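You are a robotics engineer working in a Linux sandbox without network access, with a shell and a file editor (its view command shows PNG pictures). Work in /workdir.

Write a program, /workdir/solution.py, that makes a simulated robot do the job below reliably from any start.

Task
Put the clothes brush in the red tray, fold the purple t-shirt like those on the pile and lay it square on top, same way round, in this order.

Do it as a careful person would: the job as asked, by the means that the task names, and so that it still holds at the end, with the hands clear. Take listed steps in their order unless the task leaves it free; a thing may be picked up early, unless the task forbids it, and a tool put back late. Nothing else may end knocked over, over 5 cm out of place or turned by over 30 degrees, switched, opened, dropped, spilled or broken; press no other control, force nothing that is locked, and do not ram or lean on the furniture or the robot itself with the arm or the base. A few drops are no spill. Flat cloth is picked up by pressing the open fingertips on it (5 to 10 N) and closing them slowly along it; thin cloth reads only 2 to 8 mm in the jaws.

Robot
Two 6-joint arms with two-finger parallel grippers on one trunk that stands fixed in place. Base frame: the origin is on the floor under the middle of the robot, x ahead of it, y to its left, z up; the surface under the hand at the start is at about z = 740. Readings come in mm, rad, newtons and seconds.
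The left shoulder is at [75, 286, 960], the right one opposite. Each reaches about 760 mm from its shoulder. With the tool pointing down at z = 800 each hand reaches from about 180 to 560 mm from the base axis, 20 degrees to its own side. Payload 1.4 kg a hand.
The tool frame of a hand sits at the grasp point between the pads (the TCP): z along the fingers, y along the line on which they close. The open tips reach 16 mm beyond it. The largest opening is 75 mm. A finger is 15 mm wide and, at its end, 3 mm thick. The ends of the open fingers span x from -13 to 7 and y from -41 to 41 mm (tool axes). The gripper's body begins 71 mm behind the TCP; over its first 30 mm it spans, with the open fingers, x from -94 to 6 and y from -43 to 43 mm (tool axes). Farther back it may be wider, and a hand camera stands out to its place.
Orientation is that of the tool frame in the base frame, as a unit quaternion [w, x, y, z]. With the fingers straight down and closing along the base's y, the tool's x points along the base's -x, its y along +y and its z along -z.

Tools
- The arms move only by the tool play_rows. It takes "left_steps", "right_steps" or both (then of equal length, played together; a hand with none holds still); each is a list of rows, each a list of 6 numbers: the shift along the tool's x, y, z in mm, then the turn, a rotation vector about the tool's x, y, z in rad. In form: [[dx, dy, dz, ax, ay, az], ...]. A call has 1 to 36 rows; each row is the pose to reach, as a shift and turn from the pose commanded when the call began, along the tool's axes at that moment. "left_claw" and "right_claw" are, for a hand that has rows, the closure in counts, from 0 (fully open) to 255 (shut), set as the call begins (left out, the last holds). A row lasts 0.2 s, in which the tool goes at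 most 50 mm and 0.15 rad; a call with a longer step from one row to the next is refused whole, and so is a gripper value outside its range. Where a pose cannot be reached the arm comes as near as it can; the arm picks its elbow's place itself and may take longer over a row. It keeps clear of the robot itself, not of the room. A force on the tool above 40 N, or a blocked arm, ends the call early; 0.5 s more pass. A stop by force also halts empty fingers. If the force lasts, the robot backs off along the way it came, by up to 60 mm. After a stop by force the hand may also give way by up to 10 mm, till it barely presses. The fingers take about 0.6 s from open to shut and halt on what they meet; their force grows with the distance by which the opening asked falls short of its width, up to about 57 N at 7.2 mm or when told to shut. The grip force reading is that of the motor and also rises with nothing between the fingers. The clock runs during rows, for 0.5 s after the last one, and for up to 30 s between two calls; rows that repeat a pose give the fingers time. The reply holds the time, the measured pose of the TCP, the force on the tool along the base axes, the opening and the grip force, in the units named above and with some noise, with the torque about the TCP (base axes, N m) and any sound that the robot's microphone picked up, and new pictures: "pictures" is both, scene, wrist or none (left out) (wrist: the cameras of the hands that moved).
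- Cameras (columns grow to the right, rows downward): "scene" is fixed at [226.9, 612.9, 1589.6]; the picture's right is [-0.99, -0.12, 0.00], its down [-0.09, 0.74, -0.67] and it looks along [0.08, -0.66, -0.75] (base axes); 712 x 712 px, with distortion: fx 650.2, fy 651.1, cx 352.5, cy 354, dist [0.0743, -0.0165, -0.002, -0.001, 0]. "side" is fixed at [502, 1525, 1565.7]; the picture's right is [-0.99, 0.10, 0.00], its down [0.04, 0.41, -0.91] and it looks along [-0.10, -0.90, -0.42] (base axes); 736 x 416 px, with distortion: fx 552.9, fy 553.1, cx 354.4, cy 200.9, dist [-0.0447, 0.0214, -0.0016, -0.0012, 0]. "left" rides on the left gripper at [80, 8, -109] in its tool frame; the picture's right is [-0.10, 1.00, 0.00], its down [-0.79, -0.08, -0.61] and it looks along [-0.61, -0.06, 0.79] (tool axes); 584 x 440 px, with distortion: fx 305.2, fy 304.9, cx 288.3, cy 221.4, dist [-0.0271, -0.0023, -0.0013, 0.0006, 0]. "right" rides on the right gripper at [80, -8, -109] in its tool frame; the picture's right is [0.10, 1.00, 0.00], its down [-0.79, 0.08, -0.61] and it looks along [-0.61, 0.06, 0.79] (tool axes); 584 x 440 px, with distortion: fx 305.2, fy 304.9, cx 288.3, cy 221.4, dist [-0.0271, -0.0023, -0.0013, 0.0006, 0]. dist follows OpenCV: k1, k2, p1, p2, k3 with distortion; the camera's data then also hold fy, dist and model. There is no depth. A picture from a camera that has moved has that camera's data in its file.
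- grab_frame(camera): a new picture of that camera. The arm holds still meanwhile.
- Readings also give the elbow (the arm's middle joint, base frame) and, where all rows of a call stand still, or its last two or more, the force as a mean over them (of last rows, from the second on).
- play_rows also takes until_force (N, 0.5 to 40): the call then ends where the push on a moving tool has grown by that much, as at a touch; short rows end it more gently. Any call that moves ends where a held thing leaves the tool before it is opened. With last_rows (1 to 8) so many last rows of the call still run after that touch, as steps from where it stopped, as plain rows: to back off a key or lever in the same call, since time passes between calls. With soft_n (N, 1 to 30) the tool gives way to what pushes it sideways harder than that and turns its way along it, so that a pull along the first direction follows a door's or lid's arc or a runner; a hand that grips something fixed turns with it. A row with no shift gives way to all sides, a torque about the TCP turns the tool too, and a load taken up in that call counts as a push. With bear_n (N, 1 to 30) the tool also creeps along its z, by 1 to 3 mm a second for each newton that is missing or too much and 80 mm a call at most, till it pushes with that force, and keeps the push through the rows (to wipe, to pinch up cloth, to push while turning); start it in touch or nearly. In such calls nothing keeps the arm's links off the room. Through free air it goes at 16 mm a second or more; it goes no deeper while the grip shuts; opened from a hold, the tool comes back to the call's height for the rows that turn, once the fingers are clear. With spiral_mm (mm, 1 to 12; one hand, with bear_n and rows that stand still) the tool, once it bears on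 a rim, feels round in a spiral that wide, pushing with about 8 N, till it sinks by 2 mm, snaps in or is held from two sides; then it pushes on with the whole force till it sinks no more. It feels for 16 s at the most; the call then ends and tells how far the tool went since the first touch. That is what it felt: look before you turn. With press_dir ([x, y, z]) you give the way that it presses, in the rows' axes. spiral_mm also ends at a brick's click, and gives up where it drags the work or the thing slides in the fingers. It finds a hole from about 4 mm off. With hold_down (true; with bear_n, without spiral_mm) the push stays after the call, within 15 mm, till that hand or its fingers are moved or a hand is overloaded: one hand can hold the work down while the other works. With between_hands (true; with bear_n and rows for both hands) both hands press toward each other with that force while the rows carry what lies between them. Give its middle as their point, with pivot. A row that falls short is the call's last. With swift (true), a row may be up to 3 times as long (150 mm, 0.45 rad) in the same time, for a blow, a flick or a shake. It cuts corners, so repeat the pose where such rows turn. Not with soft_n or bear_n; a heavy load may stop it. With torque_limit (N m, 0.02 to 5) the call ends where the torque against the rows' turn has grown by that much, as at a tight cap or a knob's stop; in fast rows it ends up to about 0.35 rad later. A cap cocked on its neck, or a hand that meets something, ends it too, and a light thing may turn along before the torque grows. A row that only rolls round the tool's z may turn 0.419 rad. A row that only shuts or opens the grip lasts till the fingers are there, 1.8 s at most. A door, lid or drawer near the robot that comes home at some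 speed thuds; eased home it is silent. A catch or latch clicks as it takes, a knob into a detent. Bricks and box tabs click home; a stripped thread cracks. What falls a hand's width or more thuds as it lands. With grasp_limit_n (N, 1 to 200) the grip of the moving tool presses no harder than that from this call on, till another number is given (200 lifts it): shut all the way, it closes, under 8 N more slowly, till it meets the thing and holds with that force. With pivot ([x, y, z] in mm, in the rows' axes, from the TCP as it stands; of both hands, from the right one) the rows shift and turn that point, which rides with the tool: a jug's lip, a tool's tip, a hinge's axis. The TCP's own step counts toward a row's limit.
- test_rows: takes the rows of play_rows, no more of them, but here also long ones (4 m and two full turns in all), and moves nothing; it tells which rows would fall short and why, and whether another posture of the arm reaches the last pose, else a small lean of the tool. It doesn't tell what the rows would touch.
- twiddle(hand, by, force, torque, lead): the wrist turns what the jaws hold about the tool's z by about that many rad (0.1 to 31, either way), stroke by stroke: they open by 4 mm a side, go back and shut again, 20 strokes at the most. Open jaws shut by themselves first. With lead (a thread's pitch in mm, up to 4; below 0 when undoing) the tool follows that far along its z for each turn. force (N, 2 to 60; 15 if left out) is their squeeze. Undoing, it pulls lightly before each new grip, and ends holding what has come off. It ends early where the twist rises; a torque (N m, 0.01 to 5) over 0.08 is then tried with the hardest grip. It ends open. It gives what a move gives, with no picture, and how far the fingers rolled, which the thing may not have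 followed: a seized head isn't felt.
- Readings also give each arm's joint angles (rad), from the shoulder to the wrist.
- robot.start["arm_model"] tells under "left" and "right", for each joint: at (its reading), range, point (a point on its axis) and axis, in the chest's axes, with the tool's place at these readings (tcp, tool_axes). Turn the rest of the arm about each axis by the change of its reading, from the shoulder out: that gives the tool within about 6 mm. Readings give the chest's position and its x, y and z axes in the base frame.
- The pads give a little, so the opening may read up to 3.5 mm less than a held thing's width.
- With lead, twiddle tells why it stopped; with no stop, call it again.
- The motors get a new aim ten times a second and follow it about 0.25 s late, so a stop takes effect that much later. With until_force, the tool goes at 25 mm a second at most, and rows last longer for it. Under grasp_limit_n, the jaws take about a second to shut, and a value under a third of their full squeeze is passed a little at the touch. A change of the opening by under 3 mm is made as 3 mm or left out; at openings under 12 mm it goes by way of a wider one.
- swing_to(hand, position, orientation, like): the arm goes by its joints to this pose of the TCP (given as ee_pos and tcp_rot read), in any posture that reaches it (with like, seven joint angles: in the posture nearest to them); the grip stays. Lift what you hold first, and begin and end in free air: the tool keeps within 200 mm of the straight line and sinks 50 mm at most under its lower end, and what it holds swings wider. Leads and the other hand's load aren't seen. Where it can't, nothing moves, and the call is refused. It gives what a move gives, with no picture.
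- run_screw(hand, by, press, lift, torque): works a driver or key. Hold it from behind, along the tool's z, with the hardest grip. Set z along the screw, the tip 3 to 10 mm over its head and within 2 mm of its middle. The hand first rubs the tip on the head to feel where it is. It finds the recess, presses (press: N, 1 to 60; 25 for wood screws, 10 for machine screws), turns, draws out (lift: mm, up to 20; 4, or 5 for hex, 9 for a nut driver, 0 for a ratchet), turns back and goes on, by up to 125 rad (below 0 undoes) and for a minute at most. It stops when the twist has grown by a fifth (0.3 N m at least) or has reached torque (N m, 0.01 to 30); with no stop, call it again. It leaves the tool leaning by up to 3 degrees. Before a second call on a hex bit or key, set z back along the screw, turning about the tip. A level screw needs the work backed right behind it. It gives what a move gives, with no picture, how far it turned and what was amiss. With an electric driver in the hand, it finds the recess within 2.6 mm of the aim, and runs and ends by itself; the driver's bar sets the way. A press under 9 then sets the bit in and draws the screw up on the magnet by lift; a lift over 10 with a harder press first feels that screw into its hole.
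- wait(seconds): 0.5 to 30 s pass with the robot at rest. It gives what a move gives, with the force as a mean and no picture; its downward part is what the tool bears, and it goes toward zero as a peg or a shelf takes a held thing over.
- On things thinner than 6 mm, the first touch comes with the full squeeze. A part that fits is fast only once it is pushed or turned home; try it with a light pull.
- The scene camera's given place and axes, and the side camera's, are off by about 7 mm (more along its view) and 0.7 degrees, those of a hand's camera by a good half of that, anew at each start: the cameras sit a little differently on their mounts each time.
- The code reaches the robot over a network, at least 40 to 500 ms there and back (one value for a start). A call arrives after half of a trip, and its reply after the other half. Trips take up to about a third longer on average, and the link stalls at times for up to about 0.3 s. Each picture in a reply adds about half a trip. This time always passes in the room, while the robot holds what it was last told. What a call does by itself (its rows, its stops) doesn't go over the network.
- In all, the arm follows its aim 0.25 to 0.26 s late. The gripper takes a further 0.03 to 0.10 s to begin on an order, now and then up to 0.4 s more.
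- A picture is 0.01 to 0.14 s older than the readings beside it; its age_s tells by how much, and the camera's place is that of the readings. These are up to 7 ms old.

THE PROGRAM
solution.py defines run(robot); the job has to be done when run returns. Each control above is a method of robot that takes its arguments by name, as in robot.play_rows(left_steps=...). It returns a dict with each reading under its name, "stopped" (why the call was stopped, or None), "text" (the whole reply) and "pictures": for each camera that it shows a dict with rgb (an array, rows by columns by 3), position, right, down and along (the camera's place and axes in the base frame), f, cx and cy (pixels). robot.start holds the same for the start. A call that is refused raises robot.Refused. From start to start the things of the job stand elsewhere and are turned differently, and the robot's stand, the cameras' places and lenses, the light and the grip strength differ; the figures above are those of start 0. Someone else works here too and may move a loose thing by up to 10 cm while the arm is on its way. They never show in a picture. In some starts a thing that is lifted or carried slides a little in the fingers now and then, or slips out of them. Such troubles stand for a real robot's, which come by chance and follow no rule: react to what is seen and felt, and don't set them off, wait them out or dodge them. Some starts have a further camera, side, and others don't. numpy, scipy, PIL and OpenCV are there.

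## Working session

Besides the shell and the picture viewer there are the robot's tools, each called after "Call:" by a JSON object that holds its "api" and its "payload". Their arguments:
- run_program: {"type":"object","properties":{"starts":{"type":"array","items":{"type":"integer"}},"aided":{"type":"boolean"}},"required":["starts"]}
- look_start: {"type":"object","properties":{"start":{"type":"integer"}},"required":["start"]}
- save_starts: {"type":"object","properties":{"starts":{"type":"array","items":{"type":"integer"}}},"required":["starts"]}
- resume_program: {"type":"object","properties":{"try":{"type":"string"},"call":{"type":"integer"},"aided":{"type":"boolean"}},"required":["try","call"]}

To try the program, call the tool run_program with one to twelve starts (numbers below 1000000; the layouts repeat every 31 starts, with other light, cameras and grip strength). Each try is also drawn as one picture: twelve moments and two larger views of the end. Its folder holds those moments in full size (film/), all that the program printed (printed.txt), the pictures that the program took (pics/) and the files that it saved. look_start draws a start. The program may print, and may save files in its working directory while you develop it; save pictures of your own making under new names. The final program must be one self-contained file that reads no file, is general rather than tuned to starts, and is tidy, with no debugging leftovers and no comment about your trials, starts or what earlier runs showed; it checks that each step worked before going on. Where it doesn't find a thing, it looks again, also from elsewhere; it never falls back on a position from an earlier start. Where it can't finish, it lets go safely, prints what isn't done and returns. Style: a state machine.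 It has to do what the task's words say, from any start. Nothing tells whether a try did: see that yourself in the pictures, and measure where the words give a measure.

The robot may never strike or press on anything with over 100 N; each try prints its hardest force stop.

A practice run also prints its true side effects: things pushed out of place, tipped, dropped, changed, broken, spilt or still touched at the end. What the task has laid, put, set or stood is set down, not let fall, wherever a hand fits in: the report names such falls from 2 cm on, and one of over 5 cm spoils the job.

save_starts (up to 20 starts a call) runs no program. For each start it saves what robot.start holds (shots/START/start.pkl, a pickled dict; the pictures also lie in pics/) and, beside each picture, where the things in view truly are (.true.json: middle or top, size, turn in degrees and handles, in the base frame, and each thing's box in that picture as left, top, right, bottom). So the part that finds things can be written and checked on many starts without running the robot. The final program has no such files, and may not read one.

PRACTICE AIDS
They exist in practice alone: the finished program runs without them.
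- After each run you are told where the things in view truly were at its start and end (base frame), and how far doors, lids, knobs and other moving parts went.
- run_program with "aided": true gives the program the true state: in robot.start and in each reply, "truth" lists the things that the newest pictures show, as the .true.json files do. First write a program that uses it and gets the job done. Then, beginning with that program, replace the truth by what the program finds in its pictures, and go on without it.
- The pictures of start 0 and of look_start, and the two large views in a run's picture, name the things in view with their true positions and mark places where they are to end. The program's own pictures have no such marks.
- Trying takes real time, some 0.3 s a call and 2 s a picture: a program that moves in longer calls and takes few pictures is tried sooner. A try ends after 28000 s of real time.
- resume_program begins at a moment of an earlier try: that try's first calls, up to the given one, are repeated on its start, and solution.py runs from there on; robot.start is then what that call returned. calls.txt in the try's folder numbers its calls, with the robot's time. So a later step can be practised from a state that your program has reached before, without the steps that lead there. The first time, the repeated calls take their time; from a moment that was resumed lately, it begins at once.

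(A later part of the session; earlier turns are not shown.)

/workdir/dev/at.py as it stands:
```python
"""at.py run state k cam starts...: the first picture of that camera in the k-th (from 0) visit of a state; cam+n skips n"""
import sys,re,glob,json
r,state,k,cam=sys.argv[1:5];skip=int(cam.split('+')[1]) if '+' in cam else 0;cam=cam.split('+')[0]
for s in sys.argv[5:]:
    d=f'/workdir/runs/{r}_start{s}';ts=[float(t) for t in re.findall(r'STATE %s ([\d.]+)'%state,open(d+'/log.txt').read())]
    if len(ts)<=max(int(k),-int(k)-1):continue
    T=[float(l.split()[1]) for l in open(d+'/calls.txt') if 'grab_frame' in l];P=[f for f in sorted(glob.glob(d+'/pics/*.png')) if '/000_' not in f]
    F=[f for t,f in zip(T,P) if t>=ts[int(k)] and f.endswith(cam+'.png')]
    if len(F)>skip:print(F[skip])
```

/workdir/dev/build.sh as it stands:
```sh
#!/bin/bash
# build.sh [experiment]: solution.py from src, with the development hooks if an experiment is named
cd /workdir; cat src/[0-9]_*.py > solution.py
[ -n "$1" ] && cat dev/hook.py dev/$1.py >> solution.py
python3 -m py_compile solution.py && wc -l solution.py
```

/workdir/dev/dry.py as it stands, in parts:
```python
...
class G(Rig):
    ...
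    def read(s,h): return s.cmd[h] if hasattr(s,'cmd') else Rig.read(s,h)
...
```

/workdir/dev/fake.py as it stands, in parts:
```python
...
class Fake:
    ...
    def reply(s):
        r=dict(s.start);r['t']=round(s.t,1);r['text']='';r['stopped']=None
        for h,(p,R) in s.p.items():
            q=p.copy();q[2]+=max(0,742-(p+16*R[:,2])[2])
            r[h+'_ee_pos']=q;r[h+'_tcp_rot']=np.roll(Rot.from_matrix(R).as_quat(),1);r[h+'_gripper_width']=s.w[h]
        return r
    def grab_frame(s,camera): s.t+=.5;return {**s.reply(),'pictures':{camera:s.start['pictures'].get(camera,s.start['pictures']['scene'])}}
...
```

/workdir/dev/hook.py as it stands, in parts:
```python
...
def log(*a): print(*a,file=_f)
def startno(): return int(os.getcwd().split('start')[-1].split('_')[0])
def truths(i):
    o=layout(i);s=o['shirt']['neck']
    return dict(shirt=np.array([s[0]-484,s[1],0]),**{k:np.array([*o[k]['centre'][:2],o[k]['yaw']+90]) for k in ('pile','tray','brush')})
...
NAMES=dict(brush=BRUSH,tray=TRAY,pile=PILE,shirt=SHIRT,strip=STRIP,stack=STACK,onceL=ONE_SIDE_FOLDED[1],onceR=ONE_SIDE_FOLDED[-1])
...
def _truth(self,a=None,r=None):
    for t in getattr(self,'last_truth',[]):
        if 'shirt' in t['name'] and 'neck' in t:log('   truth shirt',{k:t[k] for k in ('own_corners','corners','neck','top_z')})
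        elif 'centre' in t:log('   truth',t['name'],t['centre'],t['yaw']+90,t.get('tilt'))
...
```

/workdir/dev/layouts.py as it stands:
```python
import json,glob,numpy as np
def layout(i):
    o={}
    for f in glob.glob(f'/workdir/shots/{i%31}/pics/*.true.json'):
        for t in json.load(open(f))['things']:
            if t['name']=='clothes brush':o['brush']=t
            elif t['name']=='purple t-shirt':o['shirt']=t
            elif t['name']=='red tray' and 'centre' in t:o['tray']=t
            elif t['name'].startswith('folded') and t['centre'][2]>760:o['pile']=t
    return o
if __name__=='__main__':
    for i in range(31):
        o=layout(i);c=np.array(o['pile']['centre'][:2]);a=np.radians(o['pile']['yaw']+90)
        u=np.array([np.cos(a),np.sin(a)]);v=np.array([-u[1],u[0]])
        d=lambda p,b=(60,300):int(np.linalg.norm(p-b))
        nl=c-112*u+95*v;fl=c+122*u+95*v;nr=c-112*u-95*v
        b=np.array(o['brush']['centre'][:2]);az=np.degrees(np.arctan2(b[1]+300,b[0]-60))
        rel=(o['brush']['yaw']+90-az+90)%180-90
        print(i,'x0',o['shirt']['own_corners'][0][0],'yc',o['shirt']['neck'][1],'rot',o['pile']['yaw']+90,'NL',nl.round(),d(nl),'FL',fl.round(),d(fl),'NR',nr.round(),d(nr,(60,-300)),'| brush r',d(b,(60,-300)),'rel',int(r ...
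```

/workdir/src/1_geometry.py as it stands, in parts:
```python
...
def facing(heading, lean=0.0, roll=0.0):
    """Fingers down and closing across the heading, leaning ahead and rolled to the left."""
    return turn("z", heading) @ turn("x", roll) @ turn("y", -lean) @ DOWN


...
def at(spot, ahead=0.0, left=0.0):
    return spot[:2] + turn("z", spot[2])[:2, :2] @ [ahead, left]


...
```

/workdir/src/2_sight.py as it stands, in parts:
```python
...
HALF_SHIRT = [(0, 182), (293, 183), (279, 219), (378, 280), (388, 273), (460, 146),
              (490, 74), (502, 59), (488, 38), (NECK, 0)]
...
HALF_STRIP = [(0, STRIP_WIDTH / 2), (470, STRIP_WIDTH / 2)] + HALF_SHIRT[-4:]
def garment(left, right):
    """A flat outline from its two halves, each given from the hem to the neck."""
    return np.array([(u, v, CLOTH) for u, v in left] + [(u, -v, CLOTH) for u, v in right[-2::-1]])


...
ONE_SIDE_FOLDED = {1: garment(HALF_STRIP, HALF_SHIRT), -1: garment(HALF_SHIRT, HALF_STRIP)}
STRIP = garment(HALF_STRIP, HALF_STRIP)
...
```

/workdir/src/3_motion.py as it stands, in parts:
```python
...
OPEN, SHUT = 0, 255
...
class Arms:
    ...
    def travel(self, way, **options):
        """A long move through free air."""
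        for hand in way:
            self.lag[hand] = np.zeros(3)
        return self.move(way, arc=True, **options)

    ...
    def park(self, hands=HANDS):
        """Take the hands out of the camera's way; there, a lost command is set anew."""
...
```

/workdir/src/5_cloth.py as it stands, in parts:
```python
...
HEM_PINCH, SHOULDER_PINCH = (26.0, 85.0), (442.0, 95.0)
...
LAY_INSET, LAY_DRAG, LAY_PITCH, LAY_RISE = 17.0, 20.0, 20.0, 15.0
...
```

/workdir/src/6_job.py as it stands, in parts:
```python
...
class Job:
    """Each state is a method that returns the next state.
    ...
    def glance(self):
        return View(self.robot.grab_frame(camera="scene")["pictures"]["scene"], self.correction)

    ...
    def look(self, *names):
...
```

View /workdir/runs/026_start2051/film.png

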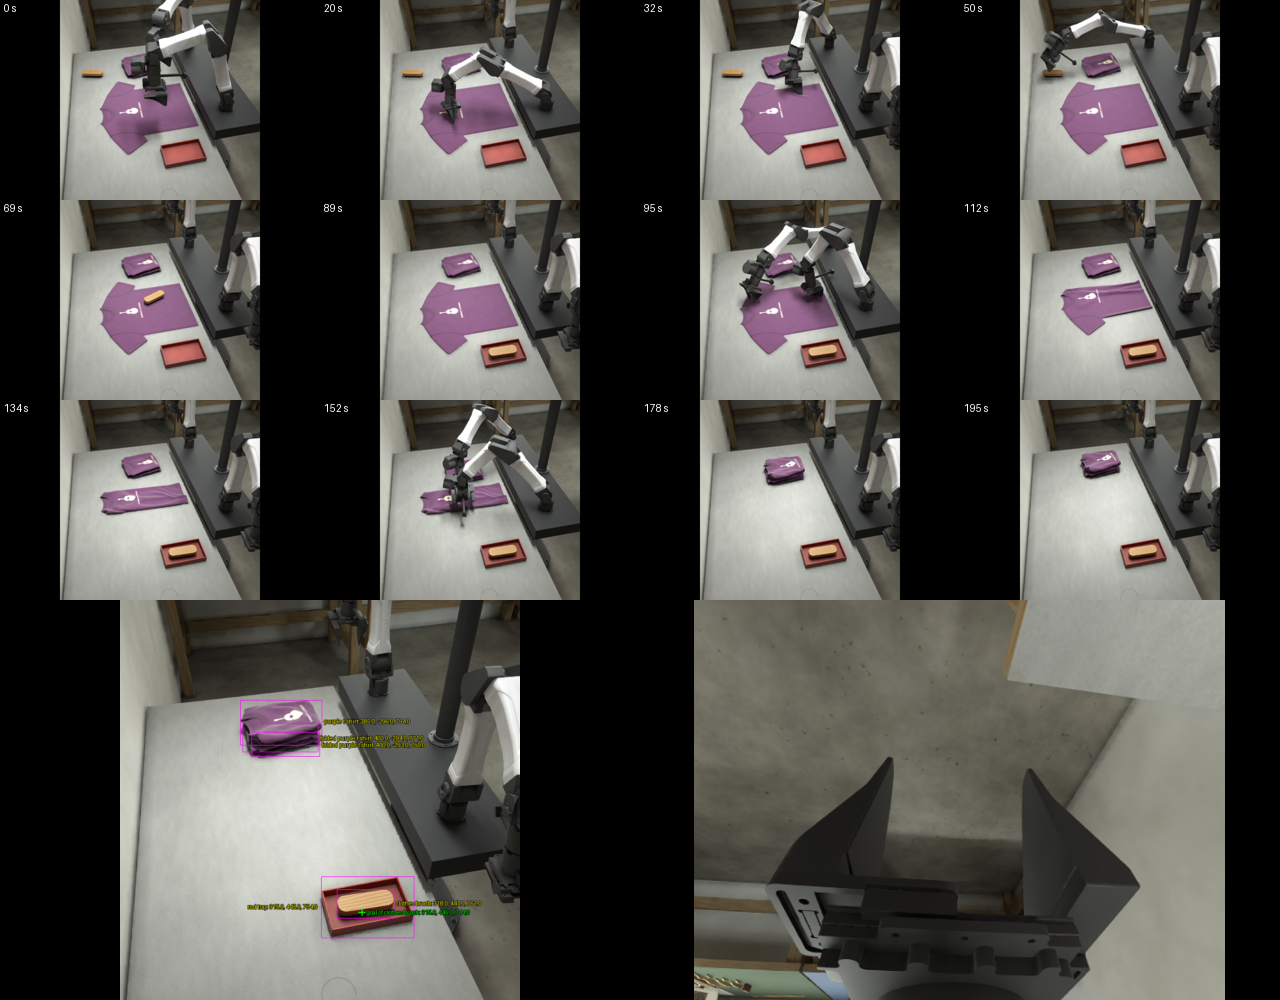

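```bash
cd /workdir; cat dev/sides.py | head -50; cat dev/stages.py; cat dev/score.py; cat dev/top.py; python3 dev/stages.py 025 | cut -c1-250 | head -70
```

```text
import re,glob,sys,numpy as np
for d in sorted(glob.glob(f'/workdir/runs/{sys.argv[1]}_start*')):
    L=open(d+'/log.txt').read()
    for k,P in enumerate(L.split('STATE fold_side')[1:]):
        P=P.split('STATE')[0];out=[]
        calls=re.split(r'\n\[\d+\] ',P)[1:]
        g=[i for i,c in enumerate(calls) if c.startswith('grip<pinch')]
        def rd(c):return {m[1]:(np.array(m[2].split(),float),np.array(m[3].split(),float),np.array(m[4].split(','),float),float(m[5])) for m in re.finditer(r'(left|right) tip \[(.*?)\] off \[(.*?)\].*F \[(.*?)\] w ([\d.]+)',c)}
        A=rd(calls[g[0]]);U=rd(calls[g[-1]+1]);E=rd(calls[g[-1]+2])
        print(d[-4:],k,'n%d'%len(g),' | '.join('%s at %4d %4d %3d F%4.1f w%3.1f top w%3.1f off%3d%4d%4d end %4d %4d %3d off%3d%3d'%(h[0],*A[h][0],A[h][2][2],A[h][3],U[h][3],*U[h][1],*E[h][0],*E[h][1][:2]) for h in A))
"""stages.py run: the shirt's own corners after each stage, across its middle line"""
import re,glob,ast,numpy as np,sys
np.set_printoptions(precision=0,suppress=True,linewidth=200)
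r=sys.argv[1]
def last(L): return ast.literal_eval(re.findall(r'truth shirt (\{.*\})',L)[-1])
f=lambda a:' '.join('%4d'%x for x in a)
print('start s| once: hemL  hemR slvR slvL | strip: hemL hemR slvR slvL  edgeHL edgeHR shL shR | (v from neck line) u: slvR slvL | hang1 hemL hemR slvR slvL FL FR| hang2')
for d in sorted(glob.glob(f'/workdir/runs/{r}_start*')):
    L=open(d+'/log.txt').read()
    P=L.split('STATE fold_side')
    if len(P)<3:continue
    a,b=last(P[0]),last(P[1]);c=ast.literal_eval(re.findall(r'truth shirt (\{.*\})',P[2])[0])
    v=lambda T,k='own_corners':np.array(T[k])[:,1]-T['neck'][1]
    side=1 if v(b)[3]<150 else -1
    C=np.array(c['corners']);C=C[np.argsort(C[:,0])];h=np.sort(C[:2,1])[::-1]-c['neck'][1];s=np.sort(C[2:,1])[::-1]-c['neck'][1]
    H=[ast.literal_eval(x) for x in re.findall(r'truth shirt (\{.*\})',L.split('STATE fold_onto_pile')[-1])[:2]]
    print(d[-4:],'%2d|'%side,f(v(b)),'|',f(v(c)),' ',f(h),f(s),'|',f(np.array(c['own_corners'])[2:,0]-c['neck'][0]+484),'|',' | '.join(f(v(x))+' z '+f(np.r_[np.array(x['own_corners'])[:2,2],x['neck'][2]]-781) for x in H[1:]))
"""score.py run [starts]: the last true state in the top slab's frame"""
import sys,re,glob,ast,os,numpy as np
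sys.path.insert(0,'/workdir/dev')
from layouts import layout
def loc(s,p):
    a=np.radians(s[2]);R=np.array([[np.cos(a),-np.sin(a)],[np.sin(a),np.cos(a)]]);p=np.array(p,float);return np.c_[(p[:,:2]-s[:2])@R,p[:,2]]
def f(p):return '%4d,%4d,%2d'%(p[0],p[1],p[2]-781)
ds=[f'/workdir/runs/{sys.argv[1]}_start{s}' for s in sys.argv[2:]] or sorted(glob.glob(f'/workdir/runs/{sys.argv[1]}_start*'),key=lambda d:int(d.split('start')[1]))
print('start   NL           NR           FL           FR          | hemL         hemR        | neck        top | pile off, bottom off | variant')
for d in ds:
    n=int(d.split('start')[1]);L=open(d+'/log.txt').read()
    sh=re.findall(r'truth shirt (\{.*\})',L);sl=re.findall(r'truth folded purple t-shirt (\[.*\]) ([-\d.]+) (\d+)',L)
    S=ast.literal_eval(sh[-1]);slabs=[(ast.literal_eval(a),float(b)) for a,b,c in sl]
    top=([s for s in slabs if s[0][2]>760] or slabs)[-1];bots=[s for s in slabs if s[0][2]<=760] or [top];bot=bots[-1]
    t0=([s for s in slabs if s[0][2]>760] or slabs)[0];b0=bots[0]
    s=np.array([*top[0][:2],top[1]]);C=loc(s,S['corners']);O=loc(s,S['own_corners']);N=loc(s,[S['neck']])[0]
    pick=lambda a,b:C[np.argmax(a*C[:,0]+b*C[:,1])]
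    v=re.search(r'variant (\{.*?\})',L)
    print('%5d'%n,*[f(pick(*k)) for k in((-1,1),(-1,-1),(1,1),(1,-1))],'|',f(O[0]),f(O[1]),'|',f(N),'%2d'%(S['top_z']-781),'| %2d %2d° %2d'%(np.hypot(*(np.array(top[0])-t0[0])[:2]),top[1]-t0[1],np.hypot(*(np.array(bot[0])-b0[0])[:2])),'|',(v[1] if v else '').replace("'",'').replace(' ',''),'TROUBLES %d'%L.count('TROUBLE') if 'TROUBLE' in L else '')
"""top.py run [starts]: the right hand's close-up of the stack, in the top slab's frame"""
import sys,re,ast;sys.path.insert(0,'/workdir/dev')
from pileview import *
import subprocess
r=sys.argv[1];S=sys.argv[2:] or sorted((d.split('start')[1] for d in glob.glob(f'/workdir/runs/{r}_start*')),key=int);ims=[]
for s in S:
    d=f'/workdir/runs/{r}_start{s}';F=subprocess.run(['python3','/workdir/dev/at.py',r,'fold_onto_pile','-1','right',s],capture_output=True,text=True).stdout.split()
    if not F:continue
    L=open(d+'/log.txt').read().split('STATE fold_onto_pile')[-1].split('STATE check_stack')[0]
    sl=[(ast.literal_eval(a),float(b)) for a,b in re.findall(r'truth folded purple t-shirt (\[.*\]) ([-\d.]+)',L)];sl=[x for x in sl if x[0][2]>760] or sl
    if not sl:
        sl=[([float(x) for x in m.split()],float(m.split()[2])) for m in re.findall(r"find \['pile'\] \[(.*?)\]",open(d+'/log.txt').read())]
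    p=loadpic(F[0]);spot=np.r_[sl[-1][0][:2],sl[-1][1]]
    im=framed(p,spot,793,1.2,160);cv2.putText(im,s,(3,14),0,.5,(0,0,255),1);ims.append(im)
while len(ims)%4:ims.append(ims[0]*0)
cv2.imwrite('/workdir/view/a.png',np.vstack([np.hstack(ims[i:i+4]) for i in range(0,len(ims),4)]))
start s| once: hemL  hemR slvR slvL | strip: hemL hemR slvR slvL  edgeHL edgeHR shL shR | (v from neck line) u: slvR slvL | hang1 hemL hemR slvR slvL FL FR| hang2
2039 -1|  157  -16   48  270 |   17  -32   59  -47     90  -97   81  -92 |  384  392 |   51  -32   16  -30 z  -12    3   28
2040  1|   28 -166 -272  -15 |   47  -39   63  -20    109  -95  111  -87 |  386  379 |   79  -66   16    7 z    6    6   51
2041  1|   15 -171 -275  -50 |   40  -19   55  -57    106  -81   95  -90 |  394  375 |   76 -100    7  -12 z    8   11   37
2042 -1|  149   -8    4  262 |   46  -21   -9  -38     90  -98   59  -99 |  382  375 |  133  -21  -42   -6 z  -12   12   47
2043  1|   20 -169 -273  -46 |   25  -47   39  -47     91  -93  101 -109 |  395  382 |  101  -67  -18    8 z    1   11   46
2044  1|   19 -174 -274  -75 |   46  -53   47  -67    106 -107   94  -58 |  387  386 |   80  -80    9  -23 z    4    2   46
2045  1|   26 -149 -270  -30 |   41  -14   59  -43    109  -81  111  -84 |  386  397 |   95  -69   30   27 z    3    4   42
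2046  1|   26 -165 -273  -40 |   58  -35   66  -35    114  -90  112  -56 |  386  378 |   89  -61   16   22 z    6    6   50
2047 -1|  156   -4   51  271 |   17  -53   53  -65     84 -109   59 -101 |  382  389 |   84  -69   15  -31 z   -3   -4   38
2048  1|    8 -172 -275  -46 |   37  -29   55  -52    104  -94  100  -91 |  393  383 |   87  -51   36  -10 z   -1    2   43
2049  1|   20 -164 -272  -49 |   35  -32   50  -46    102  -98  103  -92 |  396  387 |   81  -65   20  -15 z   -4   -1   35
2050  1|   38 -163 -272  -48 |   57  -41   42  -66    105  -96   54  -90 |  396  370 |  121  -83   12  -19 z    3    3   45
```

```bash
cd /workdir; cat > dev/exp027.py <<'EOF'
def closeups(job,spot):
    job.arms.travel({'right':[(np.r_[at(spot,-52),982],facing(spot[2],-5))]},hold=1,claw=OPEN)
    job.last_truth=job.robot.grab_frame(camera='right').get('truth',[]);_truth(job)
    if 'side' in job.robot.start['pictures']:job.robot.grab_frame(camera='side')
    job.arms.park()
def setv(v):
    G=globals();G.update(v)
    h,s=HEM_PINCH[1]+12,SHOULDER_PINCH[1]+2
    G['STRIP_WIDTH']=h+s
    G['HALF_STRIP']=[(0,h),(470,s)]+HALF_SHIRT[-4:]
    G['ONE_SIDE_FOLDED']={1: garment(HALF_STRIP, HALF_SHIRT), -1: garment(HALF_SHIRT, HALF_STRIP)}
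    G['STRIP']=garment(HALF_STRIP, HALF_STRIP)
    NAMES.update(strip=STRIP,onceL=ONE_SIDE_FOLDED[1],onceR=ONE_SIDE_FOLDED[-1])
def run(robot):
    n=startno();V=STARTS.index(n) if n in STARTS else 0
    v=VARIANTS[V%len(VARIANTS)]
    setv(v);log('variant',v,truths(n));j=Job(robot)
    fo=j.fold_onto_pile;cc=j.check_cloth_held;busy=[]
    def fold_onto_pile():
        busy.append(1);r=fo();busy.clear();j.arms.park();closeups(j,j.spot['pile']);j.look('pile');return None
    def check():
        if busy:
            busy.append(1)
            if len(busy)==3:
                j.glance();_truth(j)
                if 'side' in robot.start['pictures']:robot.grab_frame(camera='side')
        cc()
    def find_brush():
        j.look('pile');return j.find_flat_shirt
    j.fold_onto_pile=fold_onto_pile;j.check_cloth_held=check;j.find_brush=find_brush
    j.run();print('t',j.arms.reply['t'])
def P(h,s,d,**k):return dict(HEM_PINCH=(26,h),SHOULDER_PINCH=(442,s),LAY_DRAG=d,LAY_INSET=22,**k)
VARIANTS=[P(74,88,20),P(74,88,0),P(64,88,20),P(64,88,0),P(70,80,20),P(70,80,0)]
STARTS=list(range(2053,2065))
EOF
dev/build.sh exp027; cat dev/fake.py | head -40; python3 - <<'EOF'
import pickle,glob
for n in range(992,1023):
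    try:
        s=pickle.load(open(f'/workdir/shots/{n}/start.pkl','rb'));print(n%31,'side' in s['pictures'],end='; ')
    except Exception as e:pass
EOF
```

```text
1323 solution.py
"""fake.py [layouts]: run solution.py against a kinematic stand-in; reports low leeway, guard hits and crashes"""
import sys,os,pickle,traceback,numpy as np
from scipy.spatial.transform import Rotation as Rot
sys.path.insert(0,'/workdir/dev')
from layouts import layout
class Refused(Exception):pass
class Fake:
    Refused=Refused
    def __init__(s,i,M):
        s.M=M;s.start=pickle.load(open(f'/workdir/shots/{i%31}/start.pkl','rb'));s.t=0;s.notes=[]
        s.p={h:(np.array(s.start[h+'_ee_pos']),Rot.from_quat(np.roll(s.start[h+'_tcp_rot'],-1)).as_matrix()) for h in('left','right')}
        s.w={h:75 for h in s.p};o=layout(i);n=o['shirt']['neck'];s.held=None;s.pin=0
        s.T=dict(shirt=np.array([n[0]-484,n[1],0.]),**{k:np.array([*o[k]['centre'][:2],o[k]['yaw']+90.]) for k in ('pile','tray','brush')})
    def reply(s):
        r=dict(s.start);r['t']=round(s.t,1);r['text']='';r['stopped']=None
        for h,(p,R) in s.p.items():
            q=p.copy();q[2]+=max(0,742-(p+16*R[:,2])[2])
            r[h+'_ee_pos']=q;r[h+'_tcp_rot']=np.roll(Rot.from_matrix(R).as_quat(),1);r[h+'_gripper_width']=s.w[h]
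        return r
    def grab_frame(s,camera): s.t+=.5;return {**s.reply(),'pictures':{camera:s.start['pictures'].get(camera,s.start['pictures']['scene'])}}
    def test_rows(s,**k): return {'text':'every row is in reach'}
    def wait(s,seconds): s.t+=seconds;return s.reply()
    def swing_to(s,hand,position,orientation,like=None):
        s.p[hand]=(np.array(position),Rot.from_quat(np.roll(orientation,-1)).as_matrix());s.t+=1;return s.reply()
    def play_rows(s,**k):
        import json;json.dumps(k)
        fr=sys._getframe(1);who=[]
        while fr:
            if fr.f_code.co_name not in('<genexpr>','g','_llook','run','_logged','play','move','travel','shift','<module>'):who.append(f'{fr.f_code.co_name}')
            fr=fr.f_back
        who.append('run')
        for h in s.p:
            if h+'_steps' not in k:continue
            rows=k[h+'_steps'];assert 1<=len(rows)<=36;p0,R0=s.p[h];prev=s.p[h];low=(99,);guard=(99,)
            for r in rows:
                q=(p0+R0@r[:3],R0@Rot.from_rotvec(r[3:]).as_matrix())
                assert np.linalg.norm(q[0]-prev[0])<=50 and Rot.from_matrix(prev[1].T@q[1]).magnitude()<=.15,'step'
                prev=q;low=min(low,(round(s.M['leeway'](h,q),1),*q[0].round()))
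                c=q[0]+q[1]@[80,0,-109];guard=min(guard,(round(np.linalg.norm(np.maximum(0,[c[0]-160,c[2]-840,abs(c[1])-420]))),*c.round()))
            if low[0]<2.5:s.notes.append(f'{who[0]} {h} leeway {[float(v) for v in low]}')
0 True; 1 True; 2 True; 3 True; 4 True; 5 True; 6 True; 7 True; 8 True; 9 True; 12 True; 13 True; 20 True; 22 True; 24 True; 25 True; 26 True; 30 True; 
```

Call:
{"api": "run_program", "payload": {"starts": [2053,2054,2055,2056,2057,2058,2059,2060,2061,2062,2063,2064], "aided": true}}

```text
start 2053: the program ran to its end; ended at 153 s after 75 calls; force stops 0; side effects: tee pile was pushed out of place; picture: runs/027_start2053/film.png
truly, at the start (base frame, mm): clothes brush middle [715.0, -314.0, 757.0], turned 26.0 degrees; red tray top [315.0, 395.0, 744.0], turned -90.0 degrees; purple t-shirt middle [444.0, 60.0, 742.0], its own corners (two of the hem, then the upper outer ends) [[184.0, 242.0, 742.0], [184.0, -122.0, 743.0], [571.0, -215.0, 743.0], [571.0, 334.0, 743.0]], the middle of its top edge [668.0, 60.0, 742.0], 100% lying open; folded purple t-shirt middle [359.0, -349.0, 771.0], turned -88.0 degrees; folded purple t-shirt middle [357.0, -344.0, 750.0], turned -90.0 degrees; red tray middle [315.0, 395.0, 754.0], turned -90.0 degrees
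truly, at the end (base frame, mm): clothes brush middle [715.0, -314.0, 757.0], turned 26.0 degrees; red tray top [315.0, 395.0, 744.0], turned -90.0 degrees; purple t-shirt middle [338.0, -223.0, 793.0], its own corners (two of the hem, then the upper outer ends) [[459.0, -128.0, 789.0], [483.0, -295.0, 796.0], [383.0, -190.0, 787.0], [387.0, -243.0, 791.0]], the middle of its top edge [448.0, -213.0, 790.0], 29% lying open; red tray middle [315.0, 395.0, 754.0], turned -90.0 degrees
Not done: brush in the tray; shirt folded and laid square on the pile; pile back in its place
t 153.1

start 2054: the program ran to its end; ended at 163 s after 84 calls; force stops 0; side effects: tee pile was pushed out of place; picture: runs/027_start2054/film.png
truly, at the start (base frame, mm): clothes brush middle [720.0, -383.0, 757.0], turned -91.0 degrees; red tray top [365.0, 395.0, 744.0], turned -90.0 degrees; purple t-shirt middle [494.0, 60.0, 742.0], its own corners (two of the hem, then the upper outer ends) [[234.0, 242.0, 742.0], [234.0, -122.0, 743.0], [621.0, -215.0, 743.0], [621.0, 334.0, 743.0]], the middle of its top edge [718.0, 60.0, 742.0], 100% lying open; red tray middle [365.0, 395.0, 754.0], turned -90.0 degrees; folded purple t-shirt middle [452.0, -374.0, 771.0], turned -76.0 degrees; folded purple t-shirt middle [451.0, -364.0, 750.0], turned -78.0 degrees
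truly, at the end (base frame, mm): clothes brush middle [720.0, -383.0, 757.0], turned -91.0 degrees; red tray top [365.0, 395.0, 744.0], turned -90.0 degrees; purple t-shirt middle [400.0, -218.0, 794.0], its own corners (two of the hem, then the upper outer ends) [[504.0, -97.0, 795.0], [527.0, -228.0, 790.0], [448.0, -169.0, 786.0], [456.0, -215.0, 794.0]], the middle of its top edge [515.0, -210.0, 796.0], 28% lying open; red tray middle [365.0, 395.0, 754.0], turned -90.0 degrees
Not done: brush in the tray; shirt folded and laid square on the pile; pile back in its place
t 162.3

start 2055: the program ran to its end; ended at 170 s after 75 calls; force stops 0; side effects: tee pile was pushed out of place; picture: runs/027_start2055/film.png
truly, at the start (base frame, mm): clothes brush middle [736.0, -230.0, 757.0], turned 73.0 degrees; red tray top [315.0, 445.0, 744.0], turned -90.0 degrees; purple t-shirt middle [444.0, 110.0, 742.0], its own corners (two of the hem, then the upper outer ends) [[184.0, 292.0, 742.0], [184.0, -72.0, 743.0], [571.0, -165.0, 743.0], [571.0, 384.0, 743.0]], the middle of its top edge [668.0, 110.0, 742.0], 100% lying open; red tray middle [315.0, 445.0, 754.0], turned -90.0 degrees; folded purple t-shirt middle [341.0, -323.0, 771.0], turned -80.0 degrees; folded purple t-shirt middle [340.0, -313.0, 750.0], turned -82.0 degrees
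truly, at the end (base frame, mm): clothes brush middle [736.0, -230.0, 757.0], turned 73.0 degrees; red tray top [315.0, 445.0, 744.0], turned -90.0 degrees; purple t-shirt middle [326.0, -238.0, 797.0], its own corners (two of the hem, then the upper outer ends) [[461.0, -166.0, 782.0], [434.0, -205.0, 799.0], [295.0, -208.0, 791.0], [395.0, -277.0, 808.0]], the middle of its top edge [444.0, -227.0, 801.0], 24% lying open
Not done: brush in the tray; shirt folded and laid square on the pile; pile back in its place
t 169.7

start 2056: the program ran to its end; ended at 167 s after 75 calls; force stops 0; side effects: tee pile was pushed out of place; picture: runs/027_start2056/film.png
truly, at the start (base frame, mm): clothes brush middle [643.0, -463.0, 757.0], turned -122.0 degrees; red tray top [315.0, 345.0, 744.0], turned -90.0 degrees; purple t-shirt middle [444.0, 10.0, 742.0], its own corners (two of the hem, then the upper outer ends) [[184.0, 192.0, 742.0], [184.0, -172.0, 743.0], [571.0, -265.0, 743.0], [571.0, 284.0, 743.0]], the middle of its top edge [668.0, 10.0, 742.0], 100% lying open; folded purple t-shirt middle [325.0, -393.0, 771.0], turned -90.0 degrees; folded purple t-shirt middle [322.0, -390.0, 750.0], turned -92.0 degrees; red tray middle [315.0, 345.0, 754.0], turned -90.0 degrees
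truly, at the end (base frame, mm): clothes brush middle [643.0, -463.0, 757.0], turned -122.0 degrees; red tray top [315.0, 345.0, 744.0], turned -90.0 degrees; purple t-shirt middle [331.0, -199.0, 794.0], its own corners (two of the hem, then the upper outer ends) [[451.0, -171.0, 789.0], [472.0, -249.0, 789.0], [382.0, -150.0, 796.0], [389.0, -233.0, 790.0]], the middle of its top edge [443.0, -179.0, 796.0], 26% lying open; red tray middle [315.0, 345.0, 754.0], turned -90.0 degrees
Not done: brush in the tray; shirt folded and laid square on the pile; pile back in its place
t 166.1

start 2057: the program ran to its end; ended at 161 s after 84 calls; force stops 0; side effects: tee pile was pushed out of place; picture: runs/027_start2057/film.png
truly, at the start (base frame, mm): clothes brush middle [647.0, -310.0, 757.0], turned -99.0 degrees; red tray top [365.0, 395.0, 744.0], turned -90.0 degrees; purple t-shirt middle [494.0, 60.0, 742.0], its own corners (two of the hem, then the upper outer ends) [[234.0, 242.0, 742.0], [234.0, -122.0, 743.0], [621.0, -215.0, 743.0], [621.0, 334.0, 743.0]], the middle of its top edge [718.0, 60.0, 742.0], 100% lying open; folded purple t-shirt middle [389.0, -374.0, 771.0], turned -93.0 degrees; folded purple t-shirt middle [386.0, -373.0, 750.0], turned -96.0 degrees; red tray middle [365.0, 395.0, 754.0], turned -90.0 degrees
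truly, at the end (base frame, mm): clothes brush middle [647.0, -310.0, 757.0], turned -99.0 degrees; red tray top [365.0, 395.0, 744.0], turned -90.0 degrees; purple t-shirt middle [373.0, -196.0, 792.0], its own corners (two of the hem, then the upper outer ends) [[496.0, -70.0, 742.0], [511.0, -238.0, 788.0], [414.0, -155.0, 787.0], [412.0, -232.0, 796.0]], the middle of its top edge [482.0, -218.0, 791.0], 30% lying open; red tray middle [365.0, 395.0, 754.0], turned -90.0 degrees
Not done: brush in the tray; shirt folded and laid square on the pile; pile back in its place
t 160.5

start 2058: the program ran to its end; ended at 165 s after 77 calls; force stops 0; side effects: tee pile was pushed out of place; picture: runs/027_start2058/film.png
truly, at the start (base frame, mm): clothes brush middle [601.0, -399.0, 757.0], turned 115.0 degrees; red tray top [315.0, 295.0, 744.0], turned -90.0 degrees; purple t-shirt middle [444.0, -40.0, 742.0], its own corners (two of the hem, then the upper outer ends) [[184.0, 142.0, 742.0], [184.0, -222.0, 743.0], [571.0, -315.0, 743.0], [571.0, 234.0, 743.0]], the middle of its top edge [668.0, -40.0, 742.0], 100% lying open; folded purple t-shirt middle [360.0, -474.0, 771.0], turned -73.0 degrees; red tray middle [315.0, 295.0, 754.0], turned -90.0 degrees; folded purple t-shirt middle [358.0, -465.0, 750.0], turned -75.0 degrees
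truly, at the end (base frame, mm): clothes brush middle [601.0, -399.0, 757.0], turned 115.0 degrees; red tray top [315.0, 295.0, 744.0], turned -90.0 degrees; purple t-shirt middle [321.0, -218.0, 797.0], its own corners (two of the hem, then the upper outer ends) [[426.0, -94.0, 788.0], [435.0, -258.0, 786.0], [378.0, -176.0, 799.0], [357.0, -149.0, 807.0]], the middle of its top edge [434.0, -226.0, 783.0], 27% lying open; red tray middle [315.0, 295.0, 754.0], turned -90.0 degrees
Not done: brush in the tray; shirt folded and laid square on the pile; pile back in its place
t 164.1

start 2059: the program ran to its end; ended at 163 s after 75 calls; force stops 0; side effects: tee pile was pushed out of place; picture: runs/027_start2059/film.png
truly, at the start (base frame, mm): clothes brush middle [619.0, -464.0, 757.0], turned 71.0 degrees; red tray top [315.0, 295.0, 744.0], turned -90.0 degrees; purple t-shirt middle [444.0, -40.0, 742.0], its own corners (two of the hem, then the upper outer ends) [[184.0, 142.0, 742.0], [184.0, -222.0, 743.0], [571.0, -315.0, 743.0], [571.0, 234.0, 743.0]], the middle of its top edge [668.0, -40.0, 742.0], 100% lying open; folded purple t-shirt middle [355.0, -415.0, 771.0], turned -99.0 degrees; folded purple t-shirt middle [353.0, -419.0, 750.0], turned -102.0 degrees; red tray middle [315.0, 295.0, 754.0], turned -90.0 degrees
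truly, at the end (base frame, mm): clothes brush middle [619.0, -464.0, 757.0], turned 71.0 degrees; red tray top [315.0, 295.0, 744.0], turned -90.0 degrees; purple t-shirt middle [348.0, -195.0, 795.0], its own corners (two of the hem, then the upper outer ends) [[465.0, -137.0, 790.0], [487.0, -256.0, 789.0], [376.0, -177.0, 795.0], [371.0, -140.0, 812.0]], the middle of its top edge [464.0, -209.0, 790.0], 26% lying open; red tray middle [315.0, 295.0, 754.0], turned -90.0 degrees
Not done: brush in the tray; shirt folded and laid square on the pile; pile back in its place
t 163.0

start 2060: the program ran to its end; ended at 147 s after 75 calls; force stops 0; side effects: tee pile was pushed out of place; picture: runs/027_start2060/film.png
truly, at the start (base frame, mm): clothes brush middle [697.0, -366.0, 757.0], turned 121.0 degrees; red tray top [315.0, 395.0, 744.0], turned -90.0 degrees; purple t-shirt middle [444.0, 60.0, 742.0], its own corners (two of the hem, then the upper outer ends) [[184.0, 242.0, 742.0], [184.0, -122.0, 743.0], [571.0, -215.0, 743.0], [571.0, 334.0, 743.0]], the middle of its top edge [668.0, 60.0, 742.0], 100% lying open; folded purple t-shirt middle [385.0, -374.0, 771.0], turned -88.0 degrees; folded purple t-shirt middle [382.0, -370.0, 750.0], turned -91.0 degrees; red tray middle [315.0, 395.0, 754.0], turned -90.0 degrees
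truly, at the end (base frame, mm): clothes brush middle [697.0, -366.0, 757.0], turned 121.0 degrees; red tray top [315.0, 395.0, 744.0], turned -90.0 degrees; purple t-shirt middle [384.0, -228.0, 795.0], its own corners (two of the hem, then the upper outer ends) [[513.0, -136.0, 791.0], [511.0, -251.0, 785.0], [449.0, -197.0, 786.0], [426.0, -223.0, 797.0]], the middle of its top edge [490.0, -223.0, 799.0], 28% lying open; red tray middle [315.0, 395.0, 754.0], turned -90.0 degrees
Not done: brush in the tray; shirt folded and laid square on the pile; pile back in its place
t 146.8

start 2061: the program ran to its end; ended at 161 s after 84 calls; force stops 0; side effects: tee pile was pushed out of place; picture: runs/027_start2061/film.png
truly, at the start (base frame, mm): clothes brush middle [650.0, -396.0, 757.0], turned 75.0 degrees; red tray top [365.0, 395.0, 744.0], turned -90.0 degrees; purple t-shirt middle [494.0, 60.0, 742.0], its own corners (two of the hem, then the upper outer ends) [[234.0, 242.0, 742.0], [234.0, -122.0, 743.0], [621.0, -215.0, 743.0], [621.0, 334.0, 743.0]], the middle of its top edge [718.0, 60.0, 742.0], 100% lying open; red tray middle [365.0, 395.0, 754.0], turned -90.0 degrees; folded purple t-shirt middle [389.0, -318.0, 771.0], turned -85.0 degrees; folded purple t-shirt middle [390.0, -311.0, 750.0], turned -88.0 degrees
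truly, at the end (base frame, mm): clothes brush middle [650.0, -396.0, 757.0], turned 75.0 degrees; red tray top [365.0, 395.0, 744.0], turned -90.0 degrees; purple t-shirt middle [351.0, -225.0, 794.0], its own corners (two of the hem, then the upper outer ends) [[467.0, -142.0, 786.0], [481.0, -321.0, 790.0], [383.0, -217.0, 787.0], [423.0, -239.0, 787.0]], the middle of its top edge [468.0, -221.0, 792.0], 29% lying open; red tray middle [365.0, 395.0, 754.0], turned -90.0 degrees; folded purple t-shirt middle [365.0, -228.0, 771.0], turned -82.0 degrees; folded purple t-shirt middle [366.0, -227.0, 750.0], turned -83.0 degrees
Not done: brush in the tray; shirt folded and laid square on the pile; pile back in its place
t 161.1

start 2062: the program ran to its end; ended at 145 s after 76 calls; force stops 0; side effects: tee pile was pushed out of place; picture: runs/027_start2062/film.png
truly, at the start (base frame, mm): clothes brush middle [710.0, -322.0, 757.0], turned -150.0 degrees; red tray top [315.0, 345.0, 744.0], turned -90.0 degrees; purple t-shirt middle [444.0, 10.0, 742.0], its own corners (two of the hem, then the upper outer ends) [[184.0, 192.0, 742.0], [184.0, -172.0, 743.0], [571.0, -265.0, 743.0], [571.0, 284.0, 743.0]], the middle of its top edge [668.0, 10.0, 742.0], 100% lying open; folded purple t-shirt middle [336.0, -396.0, 771.0], turned -85.0 degrees; folded purple t-shirt middle [336.0, -390.0, 750.0], turned -88.0 degrees; red tray middle [315.0, 345.0, 754.0], turned -90.0 degrees
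truly, at the end (base frame, mm): clothes brush middle [710.0, -322.0, 757.0], turned -150.0 degrees; red tray top [315.0, 345.0, 744.0], turned -90.0 degrees; purple t-shirt middle [334.0, -209.0, 796.0], its own corners (two of the hem, then the upper outer ends) [[448.0, -159.0, 787.0], [459.0, -233.0, 787.0], [371.0, -150.0, 805.0], [381.0, -217.0, 786.0]], the middle of its top edge [449.0, -199.0, 794.0], 26% lying open; red tray middle [315.0, 345.0, 754.0], turned -90.0 degrees
Not done: brush in the tray; shirt folded and laid square on the pile; pile back in its place
t 144.6

start 2063: the program ran to its end; ended at 208 s after 103 calls; force stops 4, the hardest at 40 N; side effects: tee pile was pushed out of place; picture: runs/027_start2063/film.png
truly, at the start (base frame, mm): clothes brush middle [638.0, -383.0, 757.0], turned 32.0 degrees; red tray top [315.0, 345.0, 744.0], turned -90.0 degrees; purple t-shirt middle [444.0, 10.0, 742.0], its own corners (two of the hem, then the upper outer ends) [[184.0, 192.0, 742.0], [184.0, -172.0, 743.0], [571.0, -265.0, 743.0], [571.0, 284.0, 743.0]], the middle of its top edge [668.0, 10.0, 742.0], 100% lying open; red tray middle [315.0, 345.0, 754.0], turned -90.0 degrees; folded purple t-shirt middle [351.0, -434.0, 771.0], turned -100.0 degrees; folded purple t-shirt middle [349.0, -437.0, 750.0], turned -102.0 degrees
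truly, at the end (base frame, mm): clothes brush middle [638.0, -383.0, 757.0], turned 32.0 degrees; red tray top [315.0, 345.0, 744.0], turned -90.0 degrees; purple t-shirt middle [356.0, -188.0, 796.0], its own corners (two of the hem, then the upper outer ends) [[482.0, -150.0, 789.0], [487.0, -264.0, 797.0], [401.0, -187.0, 802.0], [415.0, -178.0, 807.0]], the middle of its top edge [466.0, -186.0, 789.0], 26% lying open; red tray middle [315.0, 345.0, 754.0], turned -90.0 degrees
fold_side: the move was stopped: stopped in row 22 (right hand): the force on the tool passed its limit at 40 N (the readings are from after the stop); the commanded pose is now the measured one
fold_side: the move was stopped: stopped in row 22 (right hand): the force on the tool passed its limit at 40 N (the readings are from after the stop); the commanded pose is now the measured one
fold_side: the move was stopped: stopped in row 22 (right hand): the force on the tool passed its limit at 40 N (the readings are from after the stop); the commanded pose is now the measured one
fold_side: the move was stopped: stopped in row 22 (right hand): the force on the tool passed its limit at 40 N (the readings are from after the stop); the commanded pose is now the measured one
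Not done: brush in the tray; shirt folded and laid square on the pile; pile back in its place
t 207.6

start 2064: the program ran to its end; ended at 158 s after 75 calls; force stops 0; side effects: tee pile was pushed out of place; picture: runs/027_start2064/film.png
truly, at the start (base frame, mm): clothes brush middle [696.0, -335.0, 757.0], turned 80.0 degrees; red tray top [315.0, 345.0, 744.0], turned -90.0 degrees; purple t-shirt middle [444.0, 10.0, 742.0], its own corners (two of the hem, then the upper outer ends) [[184.0, 192.0, 742.0], [184.0, -172.0, 743.0], [571.0, -265.0, 743.0], [571.0, 284.0, 743.0]], the middle of its top edge [668.0, 10.0, 742.0], 100% lying open; folded purple t-shirt middle [385.0, -429.0, 771.0], turned -92.0 degrees; red tray middle [315.0, 345.0, 754.0], turned -90.0 degrees; folded purple t-shirt middle [382.0, -428.0, 750.0], turned -94.0 degrees
truly, at the end (base frame, mm): clothes brush middle [696.0, -335.0, 757.0], turned 80.0 degrees; red tray top [315.0, 345.0, 744.0], turned -90.0 degrees; purple t-shirt middle [373.0, -194.0, 796.0], its own corners (two of the hem, then the upper outer ends) [[487.0, -105.0, 783.0], [493.0, -232.0, 791.0], [433.0, -155.0, 798.0], [417.0, -128.0, 811.0]], the middle of its top edge [486.0, -198.0, 787.0], 25% lying open; red tray middle [315.0, 345.0, 754.0], turned -90.0 degrees
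Not done: brush in the tray; shirt folded and laid square on the pile; pile back in its place
t 157.4
```

```bash
cd /workdir; sed -i 's/for x in H\[1:\]/for x in H[-2:-1] or H/' dev/stages.py; python3 - <<'EOF'
import re
s=open('/workdir/dev/stages.py').read()
s=s.replace("H[-2:-1] or H","H[:1]")
open('/workdir/dev/stages.py','w').write(s)
EOF
python3 dev/stages.py 027; python3 dev/top.py 027; cat dev/pileview.py
```

```text
start s| once: hemL  hemR slvR slvL | strip: hemL hemR slvR slvL  edgeHL edgeHR shL shR | (v from neck line) u: slvR slvL | hang1 hemL hemR slvR slvL FL FR| hang2
2053 -1|  164   10   76  272 |   31  -59   73  -45     96 -102  108  -58 |  377  396 |   64  -68   20  -30 z   18    4   59
2054 -1|  159   -5   69  270 |   31   -8   79  -50     84  -94   89  -84 |  389  387 |  109  -12   55    7 z   -8    7   38
2055 -1|  159   26   74  268 |  -12   47   59  -44     77  -41   91  -60 |  320  414 |   40   30   57  -36 z   -5   23   55
2056  1|  -31 -167 -273  -63 |   10   -6   40  -77     97  -75   81  -83 |  389  399 |   -7  -69   25  -60 z   15   -4   45
2057 -1|  161   44   66  266 |   38   -3   35  -47     79  -89   59  -83 |  385  375 |  135  -12   48  -21 z   -2   -4   47
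2058  1|  -14 -172 -273  -89 |   16  -19   47   66     84  -97   83  -89 |  394  379 |  103  -10   55   84 z    0   12   38
2059  1|  -22 -178 -276  -69 |   52   13   35   70    118  -66  101  -54 |  373  388 |   56  -46   22   60 z   17   -7   39
2060 -1|  174   25   74  269 |   37    9   80  -28     91  -79   58  -83 |  390  389 |   61  -29   22   -2 z   -5    7   58
2061 -1|  161   26   68  273 |  -14 -131   42  -62     65 -150   84  -98 |  355  398 |   62  -89    4  -25 z    9    0   36
2062  1|  -12 -153 -269  -49 |   27   13   72  -24    103  -65   91  -58 |  405  391 |   25  -44   62  -12 z    2    4   40
2063  1|  -31 -186 -276  -92 |  -31 -186 -276  -92     48 -186   55 -276 |  398  399 |   11  -80   -4    3 z    6   -8   38
2064  1|  -11 -169 -270  -68 |   30    7   46   62     89  -83   79  -90 |  401  385 |   99  -26   45   75 z    2   11   39
import sys,glob;sys.path.insert(0,'/workdir/dev')
from ortho import *
from layouts import layout
def framed(p,spot,z,s=1.6,R=160):
    t=np.arange(R,-R,-1/s);U,V=np.meshgrid(t,t,indexing='ij');a=np.radians(spot[2])
    X=spot[0]+U*np.cos(a)-V*np.sin(a);Y=spot[1]+U*np.sin(a)+V*np.cos(a)
    uv=project(p,np.stack([X,Y,np.full_like(X,z)],-1)).astype(np.float32)
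    im=cv2.remap(p['rgb'],uv[...,0],uv[...,1],cv2.INTER_CUBIC)[...,::-1].astype(np.float32)
    im=(np.clip(im/np.percentile(im,90)*.85,0,1)**.75*255).astype(np.uint8).copy()
    for m,c in((0,(0,255,0)),(25,(0,0,255))):cv2.rectangle(im,(int((R-107.5-m)*s),int((R-122-m)*s)),(int((R+107.5+m)*s),int((R+122+m)*s)),c,1)
    return im
if __name__=='__main__':
    C=[]
    for f in glob.glob('/workdir/shots/*/pics/*scene.png')+glob.glob('/workdir/shots/*/pics/*right.png'):
        n=int(f.split('/')[3]);p=json.load(open(f[:-4]+'.json'));o=layout(n)['pile'];c=np.array(o['centre'],float)
        d=c-p['position'];p={k:np.array(v) for k,v in p.items()};uv=project(p,c)
        if 130<uv[0]<2*p['cx']-130 and 130<uv[1]<2*p['cy']-130:C.append((-abs(d[2])/np.linalg.norm(d),f,np.r_[c[:2],o['yaw']+90]))
    C.sort(key=lambda c:c[0]);print([(round(c[0],2),c[1]) for c in C[:4]])
    cv2.imwrite('/workdir/view/a.png',np.hstack([framed(loadpic(f),s,775) for _,f,s in C[:4]]))
```

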